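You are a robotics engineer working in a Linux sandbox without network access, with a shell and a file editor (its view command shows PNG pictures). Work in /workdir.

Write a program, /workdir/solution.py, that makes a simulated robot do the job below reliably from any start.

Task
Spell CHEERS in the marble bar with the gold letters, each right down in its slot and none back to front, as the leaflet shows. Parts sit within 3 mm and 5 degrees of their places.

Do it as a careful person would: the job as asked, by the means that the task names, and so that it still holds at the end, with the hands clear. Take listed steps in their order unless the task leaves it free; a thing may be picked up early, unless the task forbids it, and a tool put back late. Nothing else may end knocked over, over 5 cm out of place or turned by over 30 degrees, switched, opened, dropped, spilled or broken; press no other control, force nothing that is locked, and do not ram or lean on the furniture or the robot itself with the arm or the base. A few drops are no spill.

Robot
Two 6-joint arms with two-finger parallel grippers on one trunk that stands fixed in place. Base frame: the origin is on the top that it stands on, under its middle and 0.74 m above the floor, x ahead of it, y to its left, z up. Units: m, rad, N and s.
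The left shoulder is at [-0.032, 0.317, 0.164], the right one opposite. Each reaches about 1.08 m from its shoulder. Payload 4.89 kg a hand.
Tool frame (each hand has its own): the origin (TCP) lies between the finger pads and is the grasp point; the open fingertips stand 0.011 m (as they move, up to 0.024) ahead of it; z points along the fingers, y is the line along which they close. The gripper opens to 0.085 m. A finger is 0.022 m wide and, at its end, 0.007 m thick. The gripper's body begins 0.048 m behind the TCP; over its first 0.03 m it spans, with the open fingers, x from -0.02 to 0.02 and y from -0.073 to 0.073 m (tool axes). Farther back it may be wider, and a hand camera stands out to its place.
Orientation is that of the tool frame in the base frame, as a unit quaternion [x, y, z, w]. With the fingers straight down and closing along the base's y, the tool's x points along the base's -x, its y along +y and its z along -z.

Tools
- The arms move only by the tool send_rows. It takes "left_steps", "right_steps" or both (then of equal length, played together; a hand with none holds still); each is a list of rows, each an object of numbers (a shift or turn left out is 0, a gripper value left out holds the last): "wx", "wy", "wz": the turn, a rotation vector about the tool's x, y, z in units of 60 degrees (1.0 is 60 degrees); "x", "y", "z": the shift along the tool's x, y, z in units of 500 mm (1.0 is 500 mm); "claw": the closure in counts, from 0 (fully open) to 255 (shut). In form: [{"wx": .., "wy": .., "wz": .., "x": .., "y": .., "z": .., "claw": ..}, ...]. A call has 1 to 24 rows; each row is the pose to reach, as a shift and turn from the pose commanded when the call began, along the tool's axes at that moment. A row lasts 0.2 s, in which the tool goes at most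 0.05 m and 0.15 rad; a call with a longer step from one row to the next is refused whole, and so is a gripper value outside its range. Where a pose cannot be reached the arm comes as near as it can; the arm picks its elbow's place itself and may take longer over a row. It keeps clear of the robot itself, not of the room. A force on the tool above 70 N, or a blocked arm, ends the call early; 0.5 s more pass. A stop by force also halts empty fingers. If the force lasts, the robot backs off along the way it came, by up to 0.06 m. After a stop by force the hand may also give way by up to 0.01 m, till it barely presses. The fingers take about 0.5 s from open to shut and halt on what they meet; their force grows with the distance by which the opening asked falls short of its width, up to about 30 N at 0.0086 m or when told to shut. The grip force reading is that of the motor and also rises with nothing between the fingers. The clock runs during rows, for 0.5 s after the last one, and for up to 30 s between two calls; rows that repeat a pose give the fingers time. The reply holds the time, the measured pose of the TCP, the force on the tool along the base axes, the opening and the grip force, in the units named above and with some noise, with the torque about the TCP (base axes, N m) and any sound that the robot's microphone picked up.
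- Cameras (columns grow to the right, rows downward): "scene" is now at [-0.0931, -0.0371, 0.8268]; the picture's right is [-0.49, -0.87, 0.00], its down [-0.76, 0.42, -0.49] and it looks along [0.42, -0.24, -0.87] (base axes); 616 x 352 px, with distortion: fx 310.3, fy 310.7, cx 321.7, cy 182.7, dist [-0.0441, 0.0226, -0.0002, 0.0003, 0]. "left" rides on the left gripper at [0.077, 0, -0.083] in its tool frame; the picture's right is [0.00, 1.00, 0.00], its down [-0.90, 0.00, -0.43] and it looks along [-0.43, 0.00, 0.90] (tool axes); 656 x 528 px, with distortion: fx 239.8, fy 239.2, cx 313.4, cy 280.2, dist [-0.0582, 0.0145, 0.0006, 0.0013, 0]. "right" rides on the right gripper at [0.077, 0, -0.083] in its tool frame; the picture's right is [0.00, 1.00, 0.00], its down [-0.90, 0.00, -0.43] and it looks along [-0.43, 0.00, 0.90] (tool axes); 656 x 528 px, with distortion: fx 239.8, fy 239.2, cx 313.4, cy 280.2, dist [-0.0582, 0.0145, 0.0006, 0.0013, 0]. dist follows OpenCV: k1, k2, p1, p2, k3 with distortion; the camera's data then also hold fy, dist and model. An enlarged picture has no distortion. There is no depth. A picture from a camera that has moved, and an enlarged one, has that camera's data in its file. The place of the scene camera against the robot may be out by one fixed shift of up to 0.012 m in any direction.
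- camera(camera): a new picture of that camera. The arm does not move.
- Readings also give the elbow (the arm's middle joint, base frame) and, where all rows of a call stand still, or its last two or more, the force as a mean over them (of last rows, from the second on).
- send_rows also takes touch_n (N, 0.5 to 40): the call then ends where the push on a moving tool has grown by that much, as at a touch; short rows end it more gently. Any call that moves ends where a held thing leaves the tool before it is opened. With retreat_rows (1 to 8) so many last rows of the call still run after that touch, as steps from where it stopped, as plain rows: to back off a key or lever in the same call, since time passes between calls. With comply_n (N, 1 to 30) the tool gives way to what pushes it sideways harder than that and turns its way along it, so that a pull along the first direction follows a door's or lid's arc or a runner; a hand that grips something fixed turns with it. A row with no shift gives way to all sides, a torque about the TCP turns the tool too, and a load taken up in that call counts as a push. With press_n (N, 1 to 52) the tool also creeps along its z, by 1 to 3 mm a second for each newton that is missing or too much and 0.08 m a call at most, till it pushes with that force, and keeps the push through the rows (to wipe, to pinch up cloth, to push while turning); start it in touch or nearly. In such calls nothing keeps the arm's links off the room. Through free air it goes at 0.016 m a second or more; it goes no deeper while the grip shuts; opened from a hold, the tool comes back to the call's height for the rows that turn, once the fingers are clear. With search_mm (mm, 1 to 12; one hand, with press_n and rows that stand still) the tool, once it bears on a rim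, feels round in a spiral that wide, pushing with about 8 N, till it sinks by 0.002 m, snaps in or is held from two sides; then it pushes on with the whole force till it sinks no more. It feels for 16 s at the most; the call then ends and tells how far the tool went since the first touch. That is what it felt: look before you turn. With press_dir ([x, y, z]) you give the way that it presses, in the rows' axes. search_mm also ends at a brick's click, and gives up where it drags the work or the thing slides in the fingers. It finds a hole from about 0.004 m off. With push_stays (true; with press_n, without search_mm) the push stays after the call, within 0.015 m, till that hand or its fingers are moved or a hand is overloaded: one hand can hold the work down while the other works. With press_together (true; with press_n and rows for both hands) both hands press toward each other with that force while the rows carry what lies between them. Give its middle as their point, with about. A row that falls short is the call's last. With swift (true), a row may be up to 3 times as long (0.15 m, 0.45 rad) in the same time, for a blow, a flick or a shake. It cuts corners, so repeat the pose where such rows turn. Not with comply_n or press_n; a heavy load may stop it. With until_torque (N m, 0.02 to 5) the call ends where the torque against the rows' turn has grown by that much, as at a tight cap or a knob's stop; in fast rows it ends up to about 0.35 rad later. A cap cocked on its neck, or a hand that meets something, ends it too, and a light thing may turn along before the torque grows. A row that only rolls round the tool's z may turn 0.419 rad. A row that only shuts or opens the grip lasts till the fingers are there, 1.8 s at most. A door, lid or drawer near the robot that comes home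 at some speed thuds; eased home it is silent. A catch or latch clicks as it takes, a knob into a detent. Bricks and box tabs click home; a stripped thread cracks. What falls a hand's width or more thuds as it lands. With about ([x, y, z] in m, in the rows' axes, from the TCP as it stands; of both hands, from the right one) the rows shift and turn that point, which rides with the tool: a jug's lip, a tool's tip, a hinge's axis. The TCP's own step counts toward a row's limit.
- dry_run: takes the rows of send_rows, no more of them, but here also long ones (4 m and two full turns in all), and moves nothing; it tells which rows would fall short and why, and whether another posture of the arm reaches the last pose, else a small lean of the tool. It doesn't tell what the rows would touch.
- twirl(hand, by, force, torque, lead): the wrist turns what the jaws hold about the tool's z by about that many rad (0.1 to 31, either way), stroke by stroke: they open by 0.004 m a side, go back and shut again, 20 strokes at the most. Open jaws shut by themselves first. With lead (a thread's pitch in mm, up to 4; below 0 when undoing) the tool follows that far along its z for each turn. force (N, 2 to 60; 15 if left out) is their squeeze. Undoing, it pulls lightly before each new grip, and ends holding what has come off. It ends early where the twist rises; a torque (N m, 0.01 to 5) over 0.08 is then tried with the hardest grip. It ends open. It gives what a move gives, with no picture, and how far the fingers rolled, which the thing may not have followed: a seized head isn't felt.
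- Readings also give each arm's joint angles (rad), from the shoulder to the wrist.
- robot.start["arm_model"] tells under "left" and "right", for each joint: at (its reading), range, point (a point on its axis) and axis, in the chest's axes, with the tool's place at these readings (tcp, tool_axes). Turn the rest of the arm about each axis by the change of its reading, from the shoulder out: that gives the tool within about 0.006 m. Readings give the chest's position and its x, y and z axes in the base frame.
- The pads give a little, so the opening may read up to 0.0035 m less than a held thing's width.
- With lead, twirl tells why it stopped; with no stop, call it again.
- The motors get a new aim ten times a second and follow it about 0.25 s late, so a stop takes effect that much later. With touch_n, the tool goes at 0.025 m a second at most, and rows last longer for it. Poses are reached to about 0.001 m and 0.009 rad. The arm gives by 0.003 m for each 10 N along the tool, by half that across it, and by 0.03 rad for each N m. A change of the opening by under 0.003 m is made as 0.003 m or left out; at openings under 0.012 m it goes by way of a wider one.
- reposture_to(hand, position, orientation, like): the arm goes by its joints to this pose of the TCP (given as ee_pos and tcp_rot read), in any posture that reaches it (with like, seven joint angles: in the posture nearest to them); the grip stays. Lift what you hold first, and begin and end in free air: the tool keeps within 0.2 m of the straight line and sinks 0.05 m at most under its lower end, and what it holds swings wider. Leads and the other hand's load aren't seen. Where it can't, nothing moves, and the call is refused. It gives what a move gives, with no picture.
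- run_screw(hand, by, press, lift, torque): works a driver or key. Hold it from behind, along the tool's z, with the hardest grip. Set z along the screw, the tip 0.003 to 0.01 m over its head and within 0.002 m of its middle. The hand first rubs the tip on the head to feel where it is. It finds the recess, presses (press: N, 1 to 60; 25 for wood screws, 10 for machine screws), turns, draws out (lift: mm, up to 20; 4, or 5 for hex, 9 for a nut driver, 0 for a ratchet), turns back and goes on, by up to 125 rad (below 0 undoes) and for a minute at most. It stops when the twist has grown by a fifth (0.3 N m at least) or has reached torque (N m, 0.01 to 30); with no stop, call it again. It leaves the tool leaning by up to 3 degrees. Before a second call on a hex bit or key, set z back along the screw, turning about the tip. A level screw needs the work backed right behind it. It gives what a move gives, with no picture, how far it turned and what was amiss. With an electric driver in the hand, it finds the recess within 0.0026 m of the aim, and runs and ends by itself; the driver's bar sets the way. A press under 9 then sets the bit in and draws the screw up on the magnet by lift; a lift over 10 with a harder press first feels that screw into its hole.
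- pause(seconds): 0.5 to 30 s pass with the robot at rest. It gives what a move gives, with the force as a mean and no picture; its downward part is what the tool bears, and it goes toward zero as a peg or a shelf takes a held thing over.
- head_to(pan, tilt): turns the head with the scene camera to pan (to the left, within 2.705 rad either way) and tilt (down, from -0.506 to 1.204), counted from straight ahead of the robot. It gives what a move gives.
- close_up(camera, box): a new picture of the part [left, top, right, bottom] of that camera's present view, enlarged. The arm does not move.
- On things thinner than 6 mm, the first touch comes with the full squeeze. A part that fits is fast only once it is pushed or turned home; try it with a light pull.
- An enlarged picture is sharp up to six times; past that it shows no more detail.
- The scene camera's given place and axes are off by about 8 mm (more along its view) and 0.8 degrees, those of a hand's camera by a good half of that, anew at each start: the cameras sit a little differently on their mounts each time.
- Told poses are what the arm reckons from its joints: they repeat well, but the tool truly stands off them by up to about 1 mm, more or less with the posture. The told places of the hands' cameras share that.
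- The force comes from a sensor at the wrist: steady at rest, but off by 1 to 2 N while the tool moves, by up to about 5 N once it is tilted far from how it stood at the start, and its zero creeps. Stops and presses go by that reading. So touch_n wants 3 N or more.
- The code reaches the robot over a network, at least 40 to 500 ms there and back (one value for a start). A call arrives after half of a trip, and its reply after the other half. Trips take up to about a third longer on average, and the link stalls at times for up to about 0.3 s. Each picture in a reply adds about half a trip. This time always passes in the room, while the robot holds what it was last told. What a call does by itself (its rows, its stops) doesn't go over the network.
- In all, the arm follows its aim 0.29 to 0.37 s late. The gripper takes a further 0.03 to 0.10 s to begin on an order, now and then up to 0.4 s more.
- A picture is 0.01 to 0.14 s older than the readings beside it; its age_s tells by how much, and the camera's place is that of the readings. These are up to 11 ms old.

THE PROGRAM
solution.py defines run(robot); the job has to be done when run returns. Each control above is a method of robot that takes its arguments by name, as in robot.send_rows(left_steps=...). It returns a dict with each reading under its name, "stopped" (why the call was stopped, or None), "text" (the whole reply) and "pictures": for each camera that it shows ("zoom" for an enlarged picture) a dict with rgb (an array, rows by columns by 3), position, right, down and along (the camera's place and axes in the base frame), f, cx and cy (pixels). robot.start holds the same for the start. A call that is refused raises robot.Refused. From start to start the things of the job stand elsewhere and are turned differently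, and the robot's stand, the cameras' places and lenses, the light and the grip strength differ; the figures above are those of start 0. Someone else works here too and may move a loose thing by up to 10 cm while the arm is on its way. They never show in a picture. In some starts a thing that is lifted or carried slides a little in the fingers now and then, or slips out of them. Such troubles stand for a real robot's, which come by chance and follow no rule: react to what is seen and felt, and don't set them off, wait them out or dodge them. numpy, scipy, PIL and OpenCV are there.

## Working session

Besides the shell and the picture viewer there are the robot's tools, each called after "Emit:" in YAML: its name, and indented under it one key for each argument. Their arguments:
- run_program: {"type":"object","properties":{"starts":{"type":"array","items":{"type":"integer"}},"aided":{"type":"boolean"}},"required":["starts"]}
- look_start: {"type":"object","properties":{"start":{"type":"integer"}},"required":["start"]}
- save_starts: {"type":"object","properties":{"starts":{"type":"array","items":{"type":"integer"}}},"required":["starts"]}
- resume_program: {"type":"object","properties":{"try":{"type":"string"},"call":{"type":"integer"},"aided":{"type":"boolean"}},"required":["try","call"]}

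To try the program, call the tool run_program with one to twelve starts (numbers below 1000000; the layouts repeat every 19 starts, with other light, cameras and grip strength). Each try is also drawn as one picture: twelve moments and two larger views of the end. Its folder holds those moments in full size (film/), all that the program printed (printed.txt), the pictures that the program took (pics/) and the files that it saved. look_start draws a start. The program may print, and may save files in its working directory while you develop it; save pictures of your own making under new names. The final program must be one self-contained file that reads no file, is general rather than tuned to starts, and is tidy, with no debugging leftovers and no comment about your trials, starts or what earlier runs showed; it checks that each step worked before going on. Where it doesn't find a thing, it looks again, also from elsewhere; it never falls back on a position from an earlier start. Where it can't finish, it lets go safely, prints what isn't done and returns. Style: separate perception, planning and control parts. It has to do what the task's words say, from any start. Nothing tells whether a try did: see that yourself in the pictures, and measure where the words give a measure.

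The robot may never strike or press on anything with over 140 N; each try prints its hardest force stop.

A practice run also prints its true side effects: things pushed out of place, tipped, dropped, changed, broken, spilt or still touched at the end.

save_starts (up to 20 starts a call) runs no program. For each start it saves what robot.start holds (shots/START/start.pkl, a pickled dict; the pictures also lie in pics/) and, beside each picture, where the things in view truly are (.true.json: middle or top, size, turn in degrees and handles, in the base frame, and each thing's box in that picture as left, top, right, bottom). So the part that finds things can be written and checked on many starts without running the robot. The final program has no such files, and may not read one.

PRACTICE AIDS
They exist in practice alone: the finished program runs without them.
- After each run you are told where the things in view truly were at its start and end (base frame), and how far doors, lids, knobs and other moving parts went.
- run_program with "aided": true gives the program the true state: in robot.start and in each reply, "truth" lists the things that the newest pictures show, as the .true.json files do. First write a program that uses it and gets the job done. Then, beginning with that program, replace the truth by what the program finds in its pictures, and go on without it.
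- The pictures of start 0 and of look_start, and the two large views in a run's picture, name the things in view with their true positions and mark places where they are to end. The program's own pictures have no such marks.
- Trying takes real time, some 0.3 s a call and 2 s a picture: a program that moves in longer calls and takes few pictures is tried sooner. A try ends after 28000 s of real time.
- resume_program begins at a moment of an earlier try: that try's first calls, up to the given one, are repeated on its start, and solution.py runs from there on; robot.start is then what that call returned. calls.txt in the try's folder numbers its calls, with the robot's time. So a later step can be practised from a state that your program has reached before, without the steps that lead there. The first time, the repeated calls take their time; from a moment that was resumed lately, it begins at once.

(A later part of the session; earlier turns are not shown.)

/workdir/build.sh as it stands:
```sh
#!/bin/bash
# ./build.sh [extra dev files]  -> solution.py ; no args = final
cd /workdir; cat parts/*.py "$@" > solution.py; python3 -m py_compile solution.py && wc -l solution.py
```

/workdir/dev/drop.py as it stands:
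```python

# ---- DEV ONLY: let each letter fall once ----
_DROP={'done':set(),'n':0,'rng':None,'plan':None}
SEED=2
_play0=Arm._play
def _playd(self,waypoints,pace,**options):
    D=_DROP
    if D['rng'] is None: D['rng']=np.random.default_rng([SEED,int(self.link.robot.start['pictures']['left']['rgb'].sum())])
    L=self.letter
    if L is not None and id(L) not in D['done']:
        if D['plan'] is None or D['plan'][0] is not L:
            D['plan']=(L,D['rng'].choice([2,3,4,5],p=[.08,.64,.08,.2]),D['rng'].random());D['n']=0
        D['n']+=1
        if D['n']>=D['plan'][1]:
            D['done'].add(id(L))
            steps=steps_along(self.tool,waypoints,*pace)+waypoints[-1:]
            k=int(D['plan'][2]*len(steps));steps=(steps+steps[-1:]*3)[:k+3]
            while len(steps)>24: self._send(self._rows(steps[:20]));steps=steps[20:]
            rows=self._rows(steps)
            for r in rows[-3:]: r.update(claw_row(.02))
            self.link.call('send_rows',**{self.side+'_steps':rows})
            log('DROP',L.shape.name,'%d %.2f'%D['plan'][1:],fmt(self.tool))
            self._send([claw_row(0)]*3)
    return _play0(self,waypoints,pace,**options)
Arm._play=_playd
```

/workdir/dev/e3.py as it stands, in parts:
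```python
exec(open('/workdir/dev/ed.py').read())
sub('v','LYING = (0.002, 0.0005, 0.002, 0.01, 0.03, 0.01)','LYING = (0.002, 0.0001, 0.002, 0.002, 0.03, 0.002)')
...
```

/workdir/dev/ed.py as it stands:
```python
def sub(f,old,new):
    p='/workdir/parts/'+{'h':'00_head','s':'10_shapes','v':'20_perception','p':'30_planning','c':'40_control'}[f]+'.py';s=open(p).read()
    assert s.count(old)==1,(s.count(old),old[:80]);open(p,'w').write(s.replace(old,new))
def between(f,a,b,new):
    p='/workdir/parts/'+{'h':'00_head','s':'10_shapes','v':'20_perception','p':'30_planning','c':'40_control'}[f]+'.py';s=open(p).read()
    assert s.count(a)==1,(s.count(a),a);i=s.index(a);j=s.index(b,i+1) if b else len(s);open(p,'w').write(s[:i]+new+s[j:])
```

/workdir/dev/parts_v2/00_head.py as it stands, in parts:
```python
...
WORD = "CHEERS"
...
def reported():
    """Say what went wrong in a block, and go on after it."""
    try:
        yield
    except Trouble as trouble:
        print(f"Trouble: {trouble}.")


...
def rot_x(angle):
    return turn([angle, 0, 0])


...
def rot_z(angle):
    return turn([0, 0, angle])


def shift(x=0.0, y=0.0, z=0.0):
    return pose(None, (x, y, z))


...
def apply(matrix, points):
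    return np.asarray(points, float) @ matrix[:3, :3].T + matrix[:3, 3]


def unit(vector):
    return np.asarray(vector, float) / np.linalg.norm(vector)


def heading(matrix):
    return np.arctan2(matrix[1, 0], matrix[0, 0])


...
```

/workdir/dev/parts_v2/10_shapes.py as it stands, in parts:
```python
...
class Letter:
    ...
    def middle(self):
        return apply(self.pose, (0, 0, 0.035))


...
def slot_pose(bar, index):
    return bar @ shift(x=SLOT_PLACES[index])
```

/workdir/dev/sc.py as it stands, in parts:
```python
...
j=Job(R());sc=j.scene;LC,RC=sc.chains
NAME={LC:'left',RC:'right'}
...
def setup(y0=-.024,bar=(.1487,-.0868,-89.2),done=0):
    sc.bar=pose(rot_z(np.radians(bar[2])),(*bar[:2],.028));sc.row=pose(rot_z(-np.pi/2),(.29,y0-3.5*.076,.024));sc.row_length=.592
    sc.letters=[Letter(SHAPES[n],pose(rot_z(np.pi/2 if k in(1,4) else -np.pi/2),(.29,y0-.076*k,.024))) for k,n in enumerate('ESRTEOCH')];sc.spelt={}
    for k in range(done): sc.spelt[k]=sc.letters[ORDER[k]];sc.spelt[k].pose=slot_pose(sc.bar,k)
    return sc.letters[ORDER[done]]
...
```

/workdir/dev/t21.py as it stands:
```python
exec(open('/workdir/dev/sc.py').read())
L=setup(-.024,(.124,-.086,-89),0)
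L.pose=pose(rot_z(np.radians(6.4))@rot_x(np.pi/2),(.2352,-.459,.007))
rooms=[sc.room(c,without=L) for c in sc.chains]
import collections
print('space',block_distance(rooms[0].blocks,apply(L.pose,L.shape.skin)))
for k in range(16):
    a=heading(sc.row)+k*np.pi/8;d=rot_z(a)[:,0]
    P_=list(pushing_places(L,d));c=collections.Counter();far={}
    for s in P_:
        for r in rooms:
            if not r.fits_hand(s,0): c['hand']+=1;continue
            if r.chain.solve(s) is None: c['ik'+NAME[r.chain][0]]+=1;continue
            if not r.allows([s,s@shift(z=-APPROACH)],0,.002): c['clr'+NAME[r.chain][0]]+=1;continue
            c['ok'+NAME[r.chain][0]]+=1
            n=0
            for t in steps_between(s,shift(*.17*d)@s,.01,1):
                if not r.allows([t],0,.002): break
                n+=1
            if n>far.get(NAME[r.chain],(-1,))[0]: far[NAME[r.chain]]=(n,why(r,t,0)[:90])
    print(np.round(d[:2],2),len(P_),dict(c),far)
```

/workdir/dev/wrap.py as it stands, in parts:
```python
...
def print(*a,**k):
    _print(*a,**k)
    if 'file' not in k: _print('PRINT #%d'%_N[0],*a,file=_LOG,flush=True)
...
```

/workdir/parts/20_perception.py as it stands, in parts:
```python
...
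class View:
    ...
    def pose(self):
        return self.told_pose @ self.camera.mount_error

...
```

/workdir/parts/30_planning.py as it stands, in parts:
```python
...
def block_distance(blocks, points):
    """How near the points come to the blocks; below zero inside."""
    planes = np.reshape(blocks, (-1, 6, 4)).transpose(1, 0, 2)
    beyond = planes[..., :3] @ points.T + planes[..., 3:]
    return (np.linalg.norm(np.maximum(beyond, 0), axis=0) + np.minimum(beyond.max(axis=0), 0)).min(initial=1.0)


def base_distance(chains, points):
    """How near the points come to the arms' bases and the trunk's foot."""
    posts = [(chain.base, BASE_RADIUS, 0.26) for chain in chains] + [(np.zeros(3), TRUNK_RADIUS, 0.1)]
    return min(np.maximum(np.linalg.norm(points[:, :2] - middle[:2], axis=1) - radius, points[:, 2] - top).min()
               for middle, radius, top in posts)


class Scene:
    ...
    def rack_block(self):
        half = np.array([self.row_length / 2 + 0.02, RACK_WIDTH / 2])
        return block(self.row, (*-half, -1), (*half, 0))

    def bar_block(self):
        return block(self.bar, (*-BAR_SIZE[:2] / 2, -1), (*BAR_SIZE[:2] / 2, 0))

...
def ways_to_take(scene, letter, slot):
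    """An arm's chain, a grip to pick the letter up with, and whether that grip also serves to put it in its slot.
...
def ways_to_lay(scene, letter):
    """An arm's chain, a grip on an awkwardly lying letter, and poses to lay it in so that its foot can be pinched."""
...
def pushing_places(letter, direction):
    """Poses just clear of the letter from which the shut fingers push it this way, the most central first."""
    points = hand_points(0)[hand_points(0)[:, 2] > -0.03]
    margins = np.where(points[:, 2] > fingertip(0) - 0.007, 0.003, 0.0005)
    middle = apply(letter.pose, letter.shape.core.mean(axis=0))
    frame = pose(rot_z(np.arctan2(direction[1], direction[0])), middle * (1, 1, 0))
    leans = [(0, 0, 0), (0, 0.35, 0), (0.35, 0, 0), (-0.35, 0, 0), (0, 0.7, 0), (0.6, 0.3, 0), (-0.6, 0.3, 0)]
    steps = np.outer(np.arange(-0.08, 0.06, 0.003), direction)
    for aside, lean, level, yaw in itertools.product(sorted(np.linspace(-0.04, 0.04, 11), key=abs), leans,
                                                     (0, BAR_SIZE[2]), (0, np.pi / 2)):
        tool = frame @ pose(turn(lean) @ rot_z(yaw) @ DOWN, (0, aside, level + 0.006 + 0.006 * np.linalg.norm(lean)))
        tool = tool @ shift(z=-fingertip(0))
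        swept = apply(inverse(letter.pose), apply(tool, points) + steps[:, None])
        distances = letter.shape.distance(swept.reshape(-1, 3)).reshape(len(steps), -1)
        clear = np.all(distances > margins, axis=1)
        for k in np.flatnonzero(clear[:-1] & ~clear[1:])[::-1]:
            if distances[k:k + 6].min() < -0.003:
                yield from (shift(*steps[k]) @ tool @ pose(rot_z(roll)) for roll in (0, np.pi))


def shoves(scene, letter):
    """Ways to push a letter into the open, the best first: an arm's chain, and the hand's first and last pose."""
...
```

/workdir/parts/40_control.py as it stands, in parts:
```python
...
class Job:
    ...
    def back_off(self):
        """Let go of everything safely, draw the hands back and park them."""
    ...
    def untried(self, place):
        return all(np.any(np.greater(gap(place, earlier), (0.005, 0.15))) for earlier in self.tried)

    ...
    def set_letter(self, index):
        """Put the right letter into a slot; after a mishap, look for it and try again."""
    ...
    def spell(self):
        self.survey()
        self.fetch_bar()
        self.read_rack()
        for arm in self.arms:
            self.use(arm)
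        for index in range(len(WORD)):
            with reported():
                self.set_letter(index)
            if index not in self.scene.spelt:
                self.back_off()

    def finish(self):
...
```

```bash
cd /workdir && python - <<'E'
exec(open('dev/ed.py').read())
sub('p','''    leans = [(0, 0, 0), (0, 0.35, 0), (0.35, 0, 0), (-0.35, 0, 0), (0, 0.7, 0), (0.6, 0.3, 0), (-0.6, 0.3, 0)]
''','''    leans = sorted(itertools.product((0, 0.35, -0.35, 0.7, -0.7), (0, 0.35, -0.35, 0.7, -0.7, 1), [0]),
                   key=np.linalg.norm)
''')
E
./build.sh dev/wrap.py; time python dev/t21.py
```

```text
1944 solution.py
space 0.004031743704244972
[ 0. -1.] 906 {'hand': 1568, 'okl': 6, 'ikr': 102, 'ikl': 89, 'clrl': 27, 'clrr': 20} {'left': (4, 'base 0.062 limbs 0.011 self 0.002 oh 0.431 pts 0.004 floor 0.006 limbs 0.002 hands 0.503')}
[ 0.38 -0.92] 824 {'ikl': 124, 'ikr': 95, 'hand': 1366, 'clrl': 15, 'clrr': 46, 'okl': 2} {'left': (4, 'base 0.049 limbs 0.000 self 0.012 oh 0.418 pts 0.002 floor 0.006 limbs 0.022 hands 0.514')}
[ 0.71 -0.71] 932 {'hand': 1542, 'ikl': 120, 'ikr': 90, 'clrl': 38, 'clrr': 66, 'okr': 5, 'okl': 3} {'right': (4, 'base 0.076 limbs 0.486 self 0.046 oh 0.513 pts -0.000 floor 0.003 limbs 0.030 hands 0.829'), 'left': (4, 'base 0.043 limbs 0.013 self 0.022 oh 0.429 pts -0.003 floor 0.006 limbs 0.016 hands 0.521')}
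[ 0.92 -0.38] 904 {'hand': 1514, 'ikl': 115, 'ikr': 93, 'clrr': 44, 'clrl': 32, 'okr': 10} {'right': (3, 'base 0.074 limbs 0.542 self 0.053 oh 0.578 pts -0.003 floor 0.003 limbs 0.030 hands 0.817')}
[1. 0.] 926 {'hand': 1488, 'clrl': 36, 'ikr': 126, 'ikl': 146, 'clrr': 45, 'okr': 11} {'right': (2, 'base 0.054 limbs 0.515 self 0.016 oh 0.538 pts 0.001 floor 0.006 limbs 0.026 hands 0.789')}
[0.92 0.38] 974 {'ikl': 244, 'ikr': 156, 'hand': 1394, 'clrl': 33, 'clrr': 106, 'okr': 15} {'right': (3, 'base 0.056 limbs 0.537 self 0.011 oh 0.559 pts -0.000 floor 0.003 limbs 0.026 hands 0.796')}
[0.71 0.71] 956 {'ikl': 199, 'ikr': 158, 'hand': 1398, 'clrl': 58, 'clrr': 63, 'okr': 36} {'right': (6, 'base 0.068 limbs 0.502 self 0.008 oh 0.539 pts -0.003 floor 0.003 limbs 0.029 hands 0.785')}
[0.38 0.92] 960 {'ikl': 185, 'ikr': 207, 'clrl': 85, 'hand': 1380, 'clrr': 25, 'okr': 38} {'right': (4, 'base 0.036 limbs 0.537 self 0.013 oh 0.552 pts -0.001 floor 0.003 limbs 0.015 hands 0.783')}
[0. 1.] 960 {'hand': 1420, 'ikl': 153, 'ikr': 203, 'clrl': 95, 'okr': 18, 'clrr': 29, 'okl': 2} {'right': (7, 'base 0.035 limbs 0.489 self -0.001 oh 0.516 pts 0.003 floor 0.006 limbs 0.020 hands 0.771'), 'left': (1, 'base 0.025 limbs 0.045 self 0.013 oh 0.454 pts -0.002 floor 0.004 limbs 0.012 hands 0.510')}
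[-0.38  0.92] 986 {'ikl': 110, 'ikr': 127, 'hand': 1664, 'okr': 9, 'clrl': 44, 'clrr': 18} {'right': (6, 'base 0.033 limbs 0.517 self -0.005 oh 0.552 pts 0.020 floor 0.003 limbs 0.029 hands 0.799')}
[-0.71  0.71] 1018 {'ikl': 47, 'ikr': 55, 'hand': 1914, 'clrl': 14, 'clrr': 6} {}
[-0.92  0.38] 932 {'ikl': 23, 'ikr': 25, 'hand': 1804, 'clrr': 5, 'clrl': 7} {}
[-1.  0.] 676 {'hand': 1282, 'ikl': 30, 'ikr': 30, 'clrl': 3, 'clrr': 5, 'okl': 2} {'left': (1, 'base 0.007 limbs 0.018 self -0.000 oh 0.429 pts 0.013 floor 0.004 limbs 0.027 hands 0.509')}
[-0.92 -0.38] 694 {'hand': 1292, 'ikl': 38, 'clrr': 4, 'ikr': 42, 'okr': 2, 'clrl': 10} {'right': (0, 'noIK')}
[-0.71 -0.71] 824 {'hand': 1526, 'ikl': 43, 'ikr': 53, 'clrl': 18, 'clrr': 8} {}
[-0.38 -0.92] 972 {'hand': 1750, 'ikl': 71, 'ikr': 77, 'clrl': 23, 'okl': 3, 'clrr': 19, 'okr': 1} {'left': (4, 'base -0.003 limbs 0.021 self -0.005 oh 0.430 pts 0.016 floor 0.003 limbs 0.033 hands 0.511'), 'right': (2, 'base 0.033 limbs 0.385 self 0.008 oh 0.455 pts -0.001 floor 0.003 limbs 0.020 hands 0.739')}
real	0m42.346s
user	0m42.449s
sys	0m0.088s
```

```bash
cd /workdir && cat > dev/t23.py <<'E'
exec(open('/workdir/dev/sc.py').read())
def ok(L,p):
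    sk=apply(p,L.shape.skin);return block_distance([sc.bar_block(),sc.rack_block()],sk)>0 and base_distance(sc.chains,sk)>-.02
def poses(n,rng):
    while n:
        ix=rng.integers(2);y0=rng.choice([-.024,-.024,-.024,-.074]);L=setup(y0,(.124,-.086,-89),ix)
        p=pose(rot_z(rng.uniform(0,6.3)),(rng.uniform(.19,.25),rng.uniform(-.55,-.39),.007))@pose(rot_x(rng.choice([-1,1])*np.pi/2))@shift(z=-.03)
        if not ok(L,p): continue
        L.pose=p;n-=1;yield ix,y0,L
res=[];rng=np.random.default_rng(7)
for ix,y0,L in poses(int(sys.argv[2]),np.random.default_rng(int(sys.argv[1]))):
    t=time.time();slot=slot_pose(sc.bar,ix);s='%s %.3f %s %.0f:'%(L.shape.name,y0,np.round(L.middle[:2]*1000),np.degrees(heading(L.pose)));good=False;j.tried=[]
    for k in range(8):
        a=next(ways_to_take(sc,L,slot),None)
        if a: s+=' take '+NAME[a[0]];good=True;break
        b=next(ways_to_lay(sc,L),None)
        if b: s+=' lay '+NAME[b[0]];good=True;break
        c=next((w for w in shoves(sc,L) if j.untried(w[1])),None)
        if not c: s+=' STUCK';break
        j.tried.append(c[1])
        d=(c[2]-c[1])[:3,3];d-=.005*unit(d);p0=shift(*d)@L.pose;m=L.middle+d
        for _ in range(20):
            p=shift(*m+np.r_[rng.normal(0,.1*np.linalg.norm(d),2),0])@pose(rot_z(rng.normal(0,5*np.linalg.norm(d))))@shift(*-m)@p0
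            if ok(L,p): break
        else: p=p0
        L.pose=p;s+=' %s%s'%(NAME[c[0]][0],np.round(d[:2]*1000))
    print(s,'%.0fs'%(time.time()-t),flush=True);res.append(good)
print(np.mean(res))
E
export OMP_NUM_THREADS=1 OPENBLAS_NUM_THREADS=1; (for s in 1 2; do timeout 570 python dev/t23.py $s 14 > /tmp/t23_$s.txt 2>&1 & done; wait); cat /tmp/t23_[12].txt
```

```text
C -0.024 [ 200. -393.] -17: l[  0. 121.] take left 6s
C -0.074 [ 219. -460.] -61: r[ 0. 31.] lay left 10s
H -0.024 [ 197. -490.] 164: r[   0. -121.] take right 6s
C -0.024 [ 232. -468.] -13: l[-12. -29.] r[   0. -121.] take right 35s
C -0.024 [ 218. -545.] -169: r[  0. -61.] lay right 5s
H -0.074 [ 203. -411.] -146: l[ 12. -29.] r[ 0. 31.] l[  0. -61.] take right 55s
H -0.024 [ 235. -521.] -176: r[ -46. -112.] take right 4s
H -0.024 [ 197. -423.] -76: r[12. 29.] l[ 0. 91.] take left 23s
H -0.024 [ 185. -447.] 99: r[ 0. 61.] take left 24s
C -0.024 [ 203. -518.] -58: r[   0. -121.] lay right 8s
H -0.074 [ 198. -478.] -12: r[ 0. 91.] take left 33s
C -0.074 [ 223. -551.] 153: r[-35. -84.] take right 7s
C -0.024 [ 208. -416.] -83: lay left 0s
C -0.074 [ 217. -502.] 59: lay right 1s
1.0
H -0.074 [ 198. -508.] 68: r[   0. -121.] take right 8s
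C -0.024 [ 197. -476.] -157: r[   0. -161.] take right 4s
C -0.024 [ 215. -470.] 68: r[ -62. -149.] lay right 14s
H -0.024 [ 193. -514.] 39: take right 1s
H -0.024 [ 216. -442.] -61: r[ 0. 61.] l[ 0. 91.] lay left 16s
H -0.024 [ 202. -529.] -171: take right 1s
C -0.024 [ 225. -432.] -9: l[  0. 161.] lay left 4s
C -0.024 [ 196. -451.] 62: l[ 12. -29.] r[   0. -161.] take right 20s
C -0.024 [ 224. -404.] -136: take left 2s
H -0.074 [ 225. -465.] -153: l[-12. -29.] take right 23s
C -0.024 [ 201. -538.] -61: r[  0. -91.] lay right 9s
H -0.074 [ 211. -537.] 161: take right 1s
C -0.074 [ 191. -531.] -171: r[  0. -91.] take right 5s
H -0.024 [ 206. -457.] 159: l[  0. -61.] r[  0. -91.] take right 45s
1.0
```

```bash
cd /workdir && python - <<'E'
exec(open('dev/ed.py').read())
sub('c','''        for index in range(len(WORD)):
            with reported():
                self.set_letter(index)
            if index not in self.scene.spelt:
                self.back_off()
''','''        for _ in range(2):  # A letter that was out of reach may be less so once the others are out of the rack.
            for index in self.scene.free:
                with reported():
                    self.set_letter(index)
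                if index not in self.scene.spelt:
                    self.back_off()
''')
E
grep -l "track_bar.*False" runs/*/log.txt; grep -c "drag_bar" runs/02[57]*/log.txt | tr '\n' ' '; grep -h "not where it was" runs/*/log.txt | sort | uniq -c | head
```

```text
runs/025_start101/log.txt:2 runs/025_start102/log.txt:2 runs/025_start103/log.txt:2 runs/025_start104/log.txt:2 runs/025_start105/log.txt:2 runs/025_start106/log.txt:2 runs/025_start107/log.txt:2 runs/025_start108/log.txt:2 runs/025_start109/log.txt:2 runs/025_start110/log.txt:1 runs/025_start111/log.txt:2 runs/025_start112/log.txt:2 runs/027_start213/log.txt:2 runs/027_start301/log.txt:2 runs/027_start302/log.txt:2 runs/027_start303/log.txt:2 runs/027_start304/log.txt:2 runs/027_start305/log.txt:2 runs/027_start306/log.txt:2 runs/027_start307/log.txt:2 runs/027_start308/log.txt:2 runs/027_start309/log.txt:2 runs/027_start310/log.txt:2 runs/027_start311/log.txt:2       1       !! close_on #381 Trouble('the letter R is not where it was')
      1     !! pick_up #381 Trouble('the letter R is not where it was')
      1 PRINT #381 Trouble: the letter R is not where it was.
```

```bash
cd /workdir && for d in runs/027*; do echo $d $(grep -m1 "calibrate #" $d/log.txt | sed -E 's/.*\] //') $(grep "locate_bar" $d/log.txt | head -2 | sed -E 's/.*-> //'); done; cat runs/027_start301/log.txt | cut -c1-200 | head -50
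```

```text
runs/027_start213 (1.3 3.1 6.3 | 0.1 -0.3 -0.2)(199.9 -345.8 28.0 | 0.0 0.0 -92.3) V36 (148.2 -84.3 28.0 | 0.0 0.0 -82.7) V49 (126.2 -85.4 28.0 | 0.0 0.0 -89.4)
runs/027_start301 (-0.1 2.8 0.4 | 0.1 0.5 -0.1)(185.5 -313.1 28.0 | 0.0 0.0 -88.6) V36 (145.5 -85.8 28.0 | 0.0 0.0 -83.1) V49 (125.1 -87.1 28.0 | 0.0 0.0 -88.9)
runs/027_start302 (-0.3 -0.9 -2.2 | -0.2 0.2 -0.0)(216.2 -307.7 28.0 | 0.0 0.0 -89.2) V36 (155.3 -84.3 28.0 | 0.0 0.0 -79.8) V49 (123.1 -86.7 28.0 | 0.0 0.0 -88.6)
runs/027_start303 (4.9 -3.4 -3.6 | 0.1 -0.2 0.1)(203.6 -272.4 28.0 | 0.0 0.0 -88.1) V35 (152.4 -83.1 28.0 | 0.0 0.0 -80.3) V48 (122.0 -85.3 28.0 | 0.0 0.0 -89.0)
runs/027_start304 (-2.8 2.1 -5.8 | 0.1 -0.0 0.1)(195.6 -312.8 28.0 | 0.0 0.0 -91.1) V36 (147.5 -84.9 28.0 | 0.0 0.0 -82.6) V49 (124.6 -85.9 28.0 | 0.0 0.0 -89.0)
runs/027_start305 (2.5 -2.7 10.9 | -0.7 -0.3 -0.5)(201.6 -300.9 28.0 | 0.0 0.0 -81.7) V35 (156.4 -82.8 28.0 | 0.0 0.0 -79.0) V48 (123.4 -85.5 28.0 | 0.0 0.0 -88.4)
runs/027_start306 (-1.6 -0.1 3.4 | 0.2 0.4 -0.2)(179.6 -249.3 28.0 | 0.0 0.0 -92.3) V33 (141.9 -84.9 28.0 | 0.0 0.0 -84.1) V46 (125.4 -85.8 28.0 | 0.0 0.0 -88.6)
runs/027_start307 (-1.2 -0.0 3.9 | -0.7 0.2 -0.1)(192.9 -301.6 28.0 | 0.0 0.0 -85.0) V35 (149.0 -84.6 28.0 | 0.0 0.0 -81.1) V48 (123.7 -86.3 28.0 | 0.0 0.0 -88.3)
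runs/027_start308 (0.8 -3.3 -5.1 | -0.0 -0.3 0.2)(199.4 -346.8 28.0 | 0.0 0.0 -92.3) V36 (147.1 -85.2 28.0 | 0.0 0.0 -82.8) V49 (124.6 -86.2 28.0 | 0.0 0.0 -89.6)
runs/027_start309 (2.3 1.8 -3.0 | -0.6 -0.1 -0.1)(204.0 -252.3 28.0 | 0.0 0.0 -87.2) V35 (155.1 -84.1 28.0 | 0.0 0.0 -79.7) V48 (123.9 -86.1 28.0 | 0.0 0.0 -88.5)
runs/027_start310 (-4.3 -0.1 4.0 | -0.5 -0.1 -0.2)(177.3 -264.8 28.0 | 0.0 0.0 -91.5) V35 (142.2 -84.9 28.0 | 0.0 0.0 -84.5) V48 (125.4 -85.6 28.0 | 0.0 0.0 -89.2)
runs/027_start311 (-1.0 4.2 9.0 | -0.1 0.4 -0.3)(185.0 -337.5 28.0 | 0.0 0.0 -84.4) V36 (148.1 -85.4 28.0 | 0.0 0.0 -82.6) V49 (124.7 -86.9 28.0 | 0.0 0.0 -89.1)
  find_bar #8-8  -> (182.5 -313.0 28.0 | 0.0 0.0 -89.0) 
  find_row #8-8  -> None 
  find_bar #11-11  -> (181.2 -313.2 28.0 | 0.0 0.0 -88.7) 
  find_row #11-11  -> [(286.0 -292.0 24.0 | 0.0 0.0 -90.0) 0.588] 
  calibrate #11-20  -> [V8 V11 V14 V17 V20] (-0.1 2.8 0.4 | 0.1 0.5 -0.1)(185.5 -313.1 28.0 | 0.0 0.0 -88.6)
  find_row #20-20  -> [(289.9 -290.0 24.0 | 0.0 0.0 -90.0) 0.592] 
survey #0-20 [J] -> None 
  track_bar #25-25 [J V25 0] -> True (185.7 -312.9 28.0 | 0.0 0.0 -88.7)
  feel #28-29 [left (160.6 -148.4 43.8 | 180.0 0.0 -88.7) 6] -> False (160.2 -148.7 44.1 | 180.0 0.0 -88.9) F [0.4 0.6 0.9]
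     @30 send_rows {} ['F [1.2, -8.1, 2.0] T [-0.1, 0.05, -0.17] w 0.032 at [0.1339, -0.0438, 0.0454]']
     @31 send_rows {} ['F [1.4, -7.8, 0.5] T [-0.16, 0.08, -0.17] w 0.032 at [0.1039, 0.0697, 0.0455]']
     @32 send_rows {} ['F [1.5, -10.2, 1.6] T [-0.08, -0.03, -0.22] w 0.032 at [0.1035, 0.074, 0.0448]']
    find_bar #36-36  -> (145.5 -85.8 28.0 | 0.0 0.0 -83.1) 
  locate_bar #33-36 [J left] -> V36 (145.5 -85.8 28.0 | 0.0 0.0 -83.1)
drag_bar #20-36 [J] -> True 
  track_bar #40-40 [J V40 5] -> True (145.9 -86.0 28.0 | 0.0 0.0 -83.2)
  feel #43-44 [left (144.3 -252.3 43.8 | 180.0 0.0 96.8) 6] -> False (143.6 -252.1 44.2 | 179.7 -0.1 96.6) F [0.8 0.2 0.9]
     @45 send_rows {} ['F [6.7, 1.3, 3.0] T [-0.08, -0.03, 0.08] w 0.0332 at [0.1056, -0.2523, 0.0449]']
    find_bar #49-49  -> (125.1 -87.1 28.0 | 0.0 0.0 -88.9) 
  locate_bar #46-49 [J left] -> V49 (125.1 -87.1 28.0 | 0.0 0.0 -88.9)
drag_bar #36-49 [J] -> True 
  recognise #61-61  -> [E(289.8 -24.1 25.1 | 0.1 0.0 -89.8) 0.9986 0.1154] 
  recognise #61-61  -> [S(290.7 -99.9 24.5 | -0.0 -0.1 90.3) 0.9994 0.1393] 
  recognise #61-61  -> [R(290.9 -175.9 24.8 | 0.4 -0.1 -89.9) 0.9967 0.1221] 
  recognise #61-61  -> [T(291.0 -252.0 24.5 | 0.3 -0.0 -89.8) 0.9962 0.3811] 
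  recognise #61-61  -> [E(291.5 -328.3 24.2 | 0.0 -0.0 90.4) 0.9975 0.1015] 
  recognise #61-61  -> [O(291.2 -404.2 24.4 | -0.0 -0.3 -92.0) 0.9944 0.1095] 
  recognise #61-61  -> [C(291.5 -480.6 24.1 | 0.0 -0.1 -89.9) 0.9972 0.1968] 
  recognise #61-61  -> [H(291.8 -556.6 24.0 | -0.0 0.0 -90.0) 0.9961 0.1445] 
read_rack #49-61 [J] -> None 
    find_bar #67-67  -> (131.2 -88.1 28.0 | 0.0 0.0 -88.7) 
  locate_bar #63-67 [J right] -> V67 (131.2 -88.1 28.0 | 0.0 0.0 -88.7)
calibrate #63-76  -> [V67 V70 V73 V76] (0.4 -3.9 -7.0 | 0.3 0.3 0.3)(123.9 -86.6 28.0 | 0.0 0.0 -88.9)
    approach #76-80 [J right C(291.5 -480.6 24.1 | 0.0 -0.1 -89.9) G14(-12.0 0.0 56.0 | 180.0 0.0 -0.0)] -> True 
      feel #84-85 [right (289.5 -467.1 80.1 | 180.0 -0.1 -90.0) 6] -> False (289.4 -466.9 80.7 | 179.8 -0.0 -90.2) F [-0.2  0.4 -0.3]
    close_on #80-89  -> None C(289.5 -479.3 24.1 | -0.0 -0.1 -90.0) mid [ 0.2895 -0.4792  0.0546] 
  pick_up #76-91 [J C(289.8 -479.2 76.5 | -0.0 -0.1 -90.0) g] -> [right True] 
         carry #92 290,-467,132 250,-467,137 250,-374,137 250,-281,137 250,-188,137 177,92,129
      track_bar #95-95 [J V95 0] -> True (124.0 -87.1 28.0 | 0.0 0.0 -88.9)
         @98 send_rows {} ['F [5.2, 1.6, -2.2] T [-0.14, 0.77, 0.18] w 0.032 at [0.3237, 0.0819, 0.3484]']
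      find_in_hand #101-101  -> [(14.8 0.9 55.8 | 180.0 -0.1 0.2) 0.9826] 
    bring #91-101  -> V99 C(176.7 77.3 73.4 | 0.1 0.4 -88.7) mid [0.1767 0.0771 0.1039] (323.7 81.9 348.4 | 179.9 48.8 1.0)
      feel #102-103 [right (121.3 92.8 116.7 | -180.0 -0.1 -88.7) 6] -> False (122.1 92.9 116.5 | 179.8 -0.1 -89.1) F [ 0.1  0.6 -0.3]
      find_in_hand #104-104  -> [(10.9 0.8 59.2 | 180.0 -4.2 0.2) 0.9598] 
    line_up #101-104  -> False C(121.2 81.9 57.3 | -0.3 4.1 -89.3) mid [0.1214 0.0797 0.0877] [437.0854  84.9584 346.1   ](124.0 -87.1 28.0 | 0.0 0.0 -88.9)
      feel #105-106 [right (121.3 93.1 119.3 | -180.0 -4.2 -88.7) 6] -> False (121.3 93.8 119.3 | 179.8 -4.1 -88.6) F [-0.3 -0.2  0.4]
      find_in_hand #107-107  -> [(10.7 0.8 59.3 | 180.0 -4.2 0.2) 0.9588] 
    line_up #104-107  -> True C(120.6 78.9 60.9 | -0.2 0.2 -88.8) mid [0.1207 0.0788 0.0914] [437.1147  84.9555 346.1   ](124.0 -87.1 28.0 | 0.0 0.0 -88.9)
           @111 send_rows {'touch_n': 5} ["stopped in row 7 (right hand): the force on the tool changed by as much as was asked; the commanded pose now lies on the row's line, as far along as t", 'F [
      feel #110-111 [right (121.3 93.0 82.4 | -180.0 -4.2 -88.7) 5] -> True (121.1 93.2 86.5 | 179.9 -4.1 -88.6) F [ 0.  -0.4  1.4]
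```

```bash
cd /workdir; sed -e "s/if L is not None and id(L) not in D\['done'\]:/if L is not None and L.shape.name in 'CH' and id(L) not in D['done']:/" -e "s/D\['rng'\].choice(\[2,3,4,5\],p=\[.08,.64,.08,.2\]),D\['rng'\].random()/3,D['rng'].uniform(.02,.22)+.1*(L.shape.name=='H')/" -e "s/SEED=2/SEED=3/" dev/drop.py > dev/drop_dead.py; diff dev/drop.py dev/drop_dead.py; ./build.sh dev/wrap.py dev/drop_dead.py
```

```text
4c4
< SEED=2
---
> SEED=3
10c10
<     if L is not None and id(L) not in D['done']:
---
>     if L is not None and L.shape.name in 'CH' and id(L) not in D['done']:
12c12
<             D['plan']=(L,D['rng'].choice([2,3,4,5],p=[.08,.64,.08,.2]),D['rng'].random());D['n']=0
---
>             D['plan']=(L,3,D['rng'].uniform(.02,.22)+.1*(L.shape.name=='H'));D['n']=0
1970 solution.py
```

Emit:
run_program:
  starts: [321,322,323,324,327,335]
  aided: true

```text
start 321: the program ran to its end; ended at 1386 s after 777 calls; force stops 0; side effects: none; picture: runs/028_start321/film.png
truly, at the start (base frame, m): marble bar middle [0.217, -0.308, 0.014], turned -89.0 degrees; c-shaped letter middle [0.29, -0.48, 0.054], turned -90.0 degrees; h-shaped letter middle [0.29, -0.556, 0.055], turned -90.0 degrees; e-shaped letter middle [0.29, -0.024, 0.055], turned -90.0 degrees; e-shaped letter middle [0.29, -0.328, 0.055], turned 90.0 degrees; r-shaped letter middle [0.29, -0.176, 0.055], turned -90.0 degrees; s-shaped letter middle [0.29, -0.1, 0.054], turned 90.0 degrees; sign leaflet middle [0.548, -0.197, 0.133], turned -106.0 degrees; t-shaped letter middle [0.29, -0.252, 0.055], turned -90.0 degrees; o-shaped letter middle [0.29, -0.404, 0.054], turned -90.0 degrees
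truly, at the end (base frame, m): marble bar middle [0.124, -0.087, 0.014], turned -88.0 degrees; c-shaped letter middle [0.119, 0.079, 0.058], turned -89.0 degrees; h-shaped letter middle [0.121, 0.012, 0.059], turned -89.0 degrees; e-shaped letter middle [0.123, -0.054, 0.059], turned -88.0 degrees; e-shaped letter middle [0.125, -0.12, 0.059], turned -88.0 degrees; r-shaped letter middle [0.127, -0.185, 0.059], turned -88.0 degrees; s-shaped letter middle [0.129, -0.252, 0.058], turned -88.0 degrees; sign leaflet middle [0.548, -0.197, 0.133], turned -106.0 degrees; t-shaped letter middle [0.29, -0.252, 0.055], turned -90.0 degrees; flute leaflet middle [0.539, 0.47, 0.133], turned -90.0 degrees; flute bowl middle [0.285, 0.274, 0.076], turned -90.0 degrees; o-shaped letter middle [0.29, -0.404, 0.054], turned -90.0 degrees; flute bowl middle [0.24, 0.202, 0.076], turned -90.0 degrees; flute bowl middle [0.195, 0.276, 0.076], turned -90.0 degrees
Trouble: the letter C slipped out of the fingers.
Trouble: the letter C slipped out of the fingers.
Trouble: the letter C slipped out of the fingers.
Trouble: the letter H slipped out of the fingers.
Trouble: the right arm did not get there: out of reach.

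start 322: the program ran to its end; ended at 1003 s after 551 calls; force stops 0; side effects: none; picture: runs/028_start322/film.png
truly, at the start (base frame, m): marble bar middle [0.204, -0.272, 0.014], turned -88.0 degrees; c-shaped letter middle [0.29, -0.48, 0.054], turned -90.0 degrees; h-shaped letter middle [0.29, -0.556, 0.055], turned -90.0 degrees; e-shaped letter middle [0.29, -0.024, 0.055], turned -90.0 degrees; e-shaped letter middle [0.29, -0.328, 0.055], turned 90.0 degrees; r-shaped letter middle [0.29, -0.176, 0.055], turned -90.0 degrees; s-shaped letter middle [0.29, -0.1, 0.054], turned 90.0 degrees; sign leaflet middle [0.58, -0.193, 0.133], turned -98.0 degrees; t-shaped letter middle [0.29, -0.252, 0.055], turned -90.0 degrees; flute bowl middle [0.24, 0.202, 0.076], turned -90.0 degrees; flute bowl middle [0.285, 0.274, 0.076], turned -90.0 degrees
truly, at the end (base frame, m): marble bar middle [0.124, -0.086, 0.014], turned -89.0 degrees; c-shaped letter middle [0.12, 0.079, 0.058], turned -89.0 degrees; h-shaped letter middle [0.122, 0.013, 0.059], turned -88.0 degrees; e-shaped letter middle [0.124, -0.053, 0.059], turned -88.0 degrees; e-shaped letter middle [0.125, -0.119, 0.059], turned -89.0 degrees; r-shaped letter middle [0.127, -0.185, 0.059], turned -88.0 degrees; s-shaped letter middle [0.128, -0.251, 0.058], turned -89.0 degrees; sign leaflet middle [0.58, -0.193, 0.133], turned -98.0 degrees; flute leaflet middle [0.539, 0.47, 0.133], turned -90.0 degrees; t-shaped letter middle [0.29, -0.252, 0.055], turned -90.0 degrees; flute bowl middle [0.285, 0.274, 0.076], turned -90.0 degrees; o-shaped letter middle [0.29, -0.404, 0.054], turned -90.0 degrees; flute bowl middle [0.24, 0.202, 0.076], turned -90.0 degrees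; flute bowl middle [0.195, 0.276, 0.076], turned -90.0 degrees
Trouble: the letter C slipped out of the fingers.
Trouble: the letter H slipped out of the fingers.
Trouble: the fingers shut to 0.045 m instead of 0.056 m.

start 323: the program ran to its end; ended at 903 s after 525 calls; force stops 0; side effects: none; picture: runs/028_start323/film.png
truly, at the start (base frame, m): marble bar middle [0.196, -0.313, 0.014], turned -91.0 degrees; c-shaped letter middle [0.29, -0.48, 0.054], turned -90.0 degrees; h-shaped letter middle [0.29, -0.556, 0.055], turned -90.0 degrees; e-shaped letter middle [0.29, -0.024, 0.055], turned -90.0 degrees; e-shaped letter middle [0.29, -0.328, 0.055], turned 90.0 degrees; r-shaped letter middle [0.29, -0.176, 0.055], turned -90.0 degrees; s-shaped letter middle [0.29, -0.1, 0.054], turned 90.0 degrees; t-shaped letter middle [0.29, -0.252, 0.055], turned -90.0 degrees; flute bowl middle [0.24, 0.202, 0.076], turned -90.0 degrees; flute bowl middle [0.285, 0.274, 0.076], turned -90.0 degrees; sign leaflet middle [0.457, -0.411, 0.133], turned -93.0 degrees
truly, at the end (base frame, m): marble bar middle [0.124, -0.086, 0.014], turned -89.0 degrees; c-shaped letter middle [0.12, 0.079, 0.058], turned -89.0 degrees; h-shaped letter middle [0.121, 0.013, 0.059], turned 91.0 degrees; e-shaped letter middle [0.123, -0.053, 0.059], turned -89.0 degrees; e-shaped letter middle [0.125, -0.119, 0.059], turned -89.0 degrees; r-shaped letter middle [0.126, -0.185, 0.059], turned -88.0 degrees; s-shaped letter middle [0.128, -0.251, 0.058], turned -89.0 degrees; sign leaflet middle [0.457, -0.411, 0.133], turned -93.0 degrees; t-shaped letter middle [0.29, -0.252, 0.055], turned -90.0 degrees; flute leaflet middle [0.539, 0.47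, 0.133], turned -90.0 degrees; flute bowl middle [0.285, 0.274, 0.076], turned -90.0 degrees; o-shaped letter middle [0.29, -0.404, 0.054], turned -90.0 degrees; flute bowl middle [0.24, 0.202, 0.076], turned -90.0 degrees; flute bowl middle [0.195, 0.276, 0.076], turned -90.0 degrees
Trouble: the letter C slipped out of the fingers.
Trouble: the letter H slipped out of the fingers.

start 324: the program ran to its end; ended at 915 s after 492 calls; force stops 0; side effects: none; picture: runs/028_start324/film.png
truly, at the start (base frame, m): marble bar middle [0.201, -0.301, 0.014], turned -82.0 degrees; c-shaped letter middle [0.29, -0.48, 0.054], turned -90.0 degrees; h-shaped letter middle [0.29, -0.556, 0.055], turned -90.0 degrees; e-shaped letter middle [0.29, -0.024, 0.055], turned -90.0 degrees; e-shaped letter middle [0.29, -0.328, 0.055], turned 90.0 degrees; r-shaped letter middle [0.29, -0.176, 0.055], turned -90.0 degrees; s-shaped letter middle [0.29, -0.1, 0.054], turned 90.0 degrees; t-shaped letter middle [0.29, -0.252, 0.055], turned -90.0 degrees
truly, at the end (base frame, m): marble bar middle [0.122, -0.087, 0.014], turned -89.0 degrees; c-shaped letter middle [0.118, 0.078, 0.058], turned -89.0 degrees; h-shaped letter middle [0.12, 0.012, 0.059], turned 91.0 degrees; e-shaped letter middle [0.122, -0.054, 0.059], turned -89.0 degrees; e-shaped letter middle [0.123, -0.12, 0.059], turned -88.0 degrees; r-shaped letter middle [0.125, -0.186, 0.059], turned -88.0 degrees; s-shaped letter middle [0.127, -0.252, 0.058], turned -89.0 degrees; sign leaflet middle [0.451, -0.419, 0.133], turned -101.0 degrees; t-shaped letter middle [0.29, -0.252, 0.055], turned -90.0 degrees; flute leaflet middle [0.539, 0.47, 0.133], turned -90.0 degrees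; flute bowl middle [0.285, 0.274, 0.076], turned -90.0 degrees; o-shaped letter middle [0.29, -0.404, 0.054], turned -90.0 degrees; flute bowl middle [0.24, 0.202, 0.076], turned -90.0 degrees; flute bowl middle [0.195, 0.276, 0.076], turned -90.0 degrees
Trouble: the letter C slipped out of the fingers.
Trouble: the letter H slipped out of the fingers.

start 327: the program ran to its end; ended at 1057 s after 531 calls; force stops 0; side effects: none; picture: runs/028_start327/film.png
truly, at the start (base frame, m): marble bar middle [0.2, -0.347, 0.014], turned -92.0 degrees; c-shaped letter middle [0.29, -0.53, 0.054], turned -90.0 degrees; h-shaped letter middle [0.29, -0.606, 0.055], turned -90.0 degrees; e-shaped letter middle [0.29, -0.074, 0.055], turned -90.0 degrees; e-shaped letter middle [0.29, -0.378, 0.055], turned 90.0 degrees; r-shaped letter middle [0.29, -0.226, 0.055], turned -90.0 degrees; s-shaped letter middle [0.29, -0.15, 0.054], turned 90.0 degrees; flute bowl middle [0.24, 0.152, 0.076], turned -90.0 degrees; flute bowl middle [0.285, 0.224, 0.076], turned -90.0 degrees; t-shaped letter middle [0.29, -0.302, 0.055], turned -90.0 degrees
truly, at the end (base frame, m): marble bar middle [0.126, -0.086, 0.014], turned -89.0 degrees; c-shaped letter middle [0.124, 0.079, 0.058], turned -89.0 degrees; h-shaped letter middle [0.125, 0.013, 0.059], turned -89.0 degrees; e-shaped letter middle [0.126, -0.053, 0.059], turned -89.0 degrees; e-shaped letter middle [0.127, -0.119, 0.059], turned -89.0 degrees; r-shaped letter middle [0.128, -0.185, 0.059], turned -89.0 degrees; s-shaped letter middle [0.129, -0.251, 0.058], turned -89.0 degrees; flute leaflet middle [0.539, 0.42, 0.133], turned -90.0 degrees; t-shaped letter middle [0.29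, -0.302, 0.055], turned -90.0 degrees; flute bowl middle [0.285, 0.224, 0.076], turned -90.0 degrees; sign leaflet middle [0.508, -0.461, 0.133], turned -97.0 degrees; flute bowl middle [0.24, 0.152, 0.076], turned -90.0 degrees; o-shaped letter middle [0.29, -0.454, 0.054], turned -90.0 degrees; flute bowl middle [0.195, 0.226, 0.076], turned -90.0 degrees
Trouble: the letter C slipped out of the fingers.
Trouble: the letter H slipped out of the fingers.

start 335: the program ran to its end; ended at 1003 s after 560 calls; force stops 0; side effects: none; picture: runs/028_start335/film.png
truly, at the start (base frame, m): marble bar middle [0.193, -0.357, 0.014], turned -100.0 degrees; c-shaped letter middle [0.29, -0.53, 0.054], turned -90.0 degrees; h-shaped letter middle [0.29, -0.606, 0.055], turned -90.0 degrees; e-shaped letter middle [0.29, -0.074, 0.055], turned -90.0 degrees; e-shaped letter middle [0.29, -0.378, 0.055], turned 90.0 degrees; r-shaped letter middle [0.29, -0.226, 0.055], turned -90.0 degrees; s-shaped letter middle [0.29, -0.15, 0.054], turned 90.0 degrees; flute bowl middle [0.24, 0.152, 0.076], turned -90.0 degrees
truly, at the end (base frame, m): marble bar middle [0.125, -0.087, 0.014], turned -89.0 degrees; c-shaped letter middle [0.123, 0.078, 0.058], turned -89.0 degrees; h-shaped letter middle [0.124, 0.012, 0.059], turned -89.0 degrees; e-shaped letter middle [0.125, -0.054, 0.059], turned -89.0 degrees; e-shaped letter middle [0.125, -0.12, 0.059], turned -89.0 degrees; r-shaped letter middle [0.126, -0.186, 0.059], turned -89.0 degrees; s-shaped letter middle [0.127, -0.252, 0.058], turned -89.0 degrees; flute leaflet middle [0.539, 0.42, 0.133], turned -90.0 degrees; t-shaped letter middle [0.29, -0.302, 0.055], turned -90.0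 degrees; flute bowl middle [0.285, 0.224, 0.076], turned -90.0 degrees; sign leaflet middle [0.59, -0.406, 0.133], turned -83.0 degrees; flute bowl middle [0.24, 0.152, 0.076], turned -90.0 degrees; flute bowl middle [0.195, 0.226, 0.076], turned -90.0 degrees; o-shaped letter middle [0.29, -0.454, 0.054], turned -90.0 degrees
Trouble: the letter C slipped out of the fingers.
Trouble: the letter C slipped out of the fingers.
Trouble: the letter H slipped out of the fingers.
```

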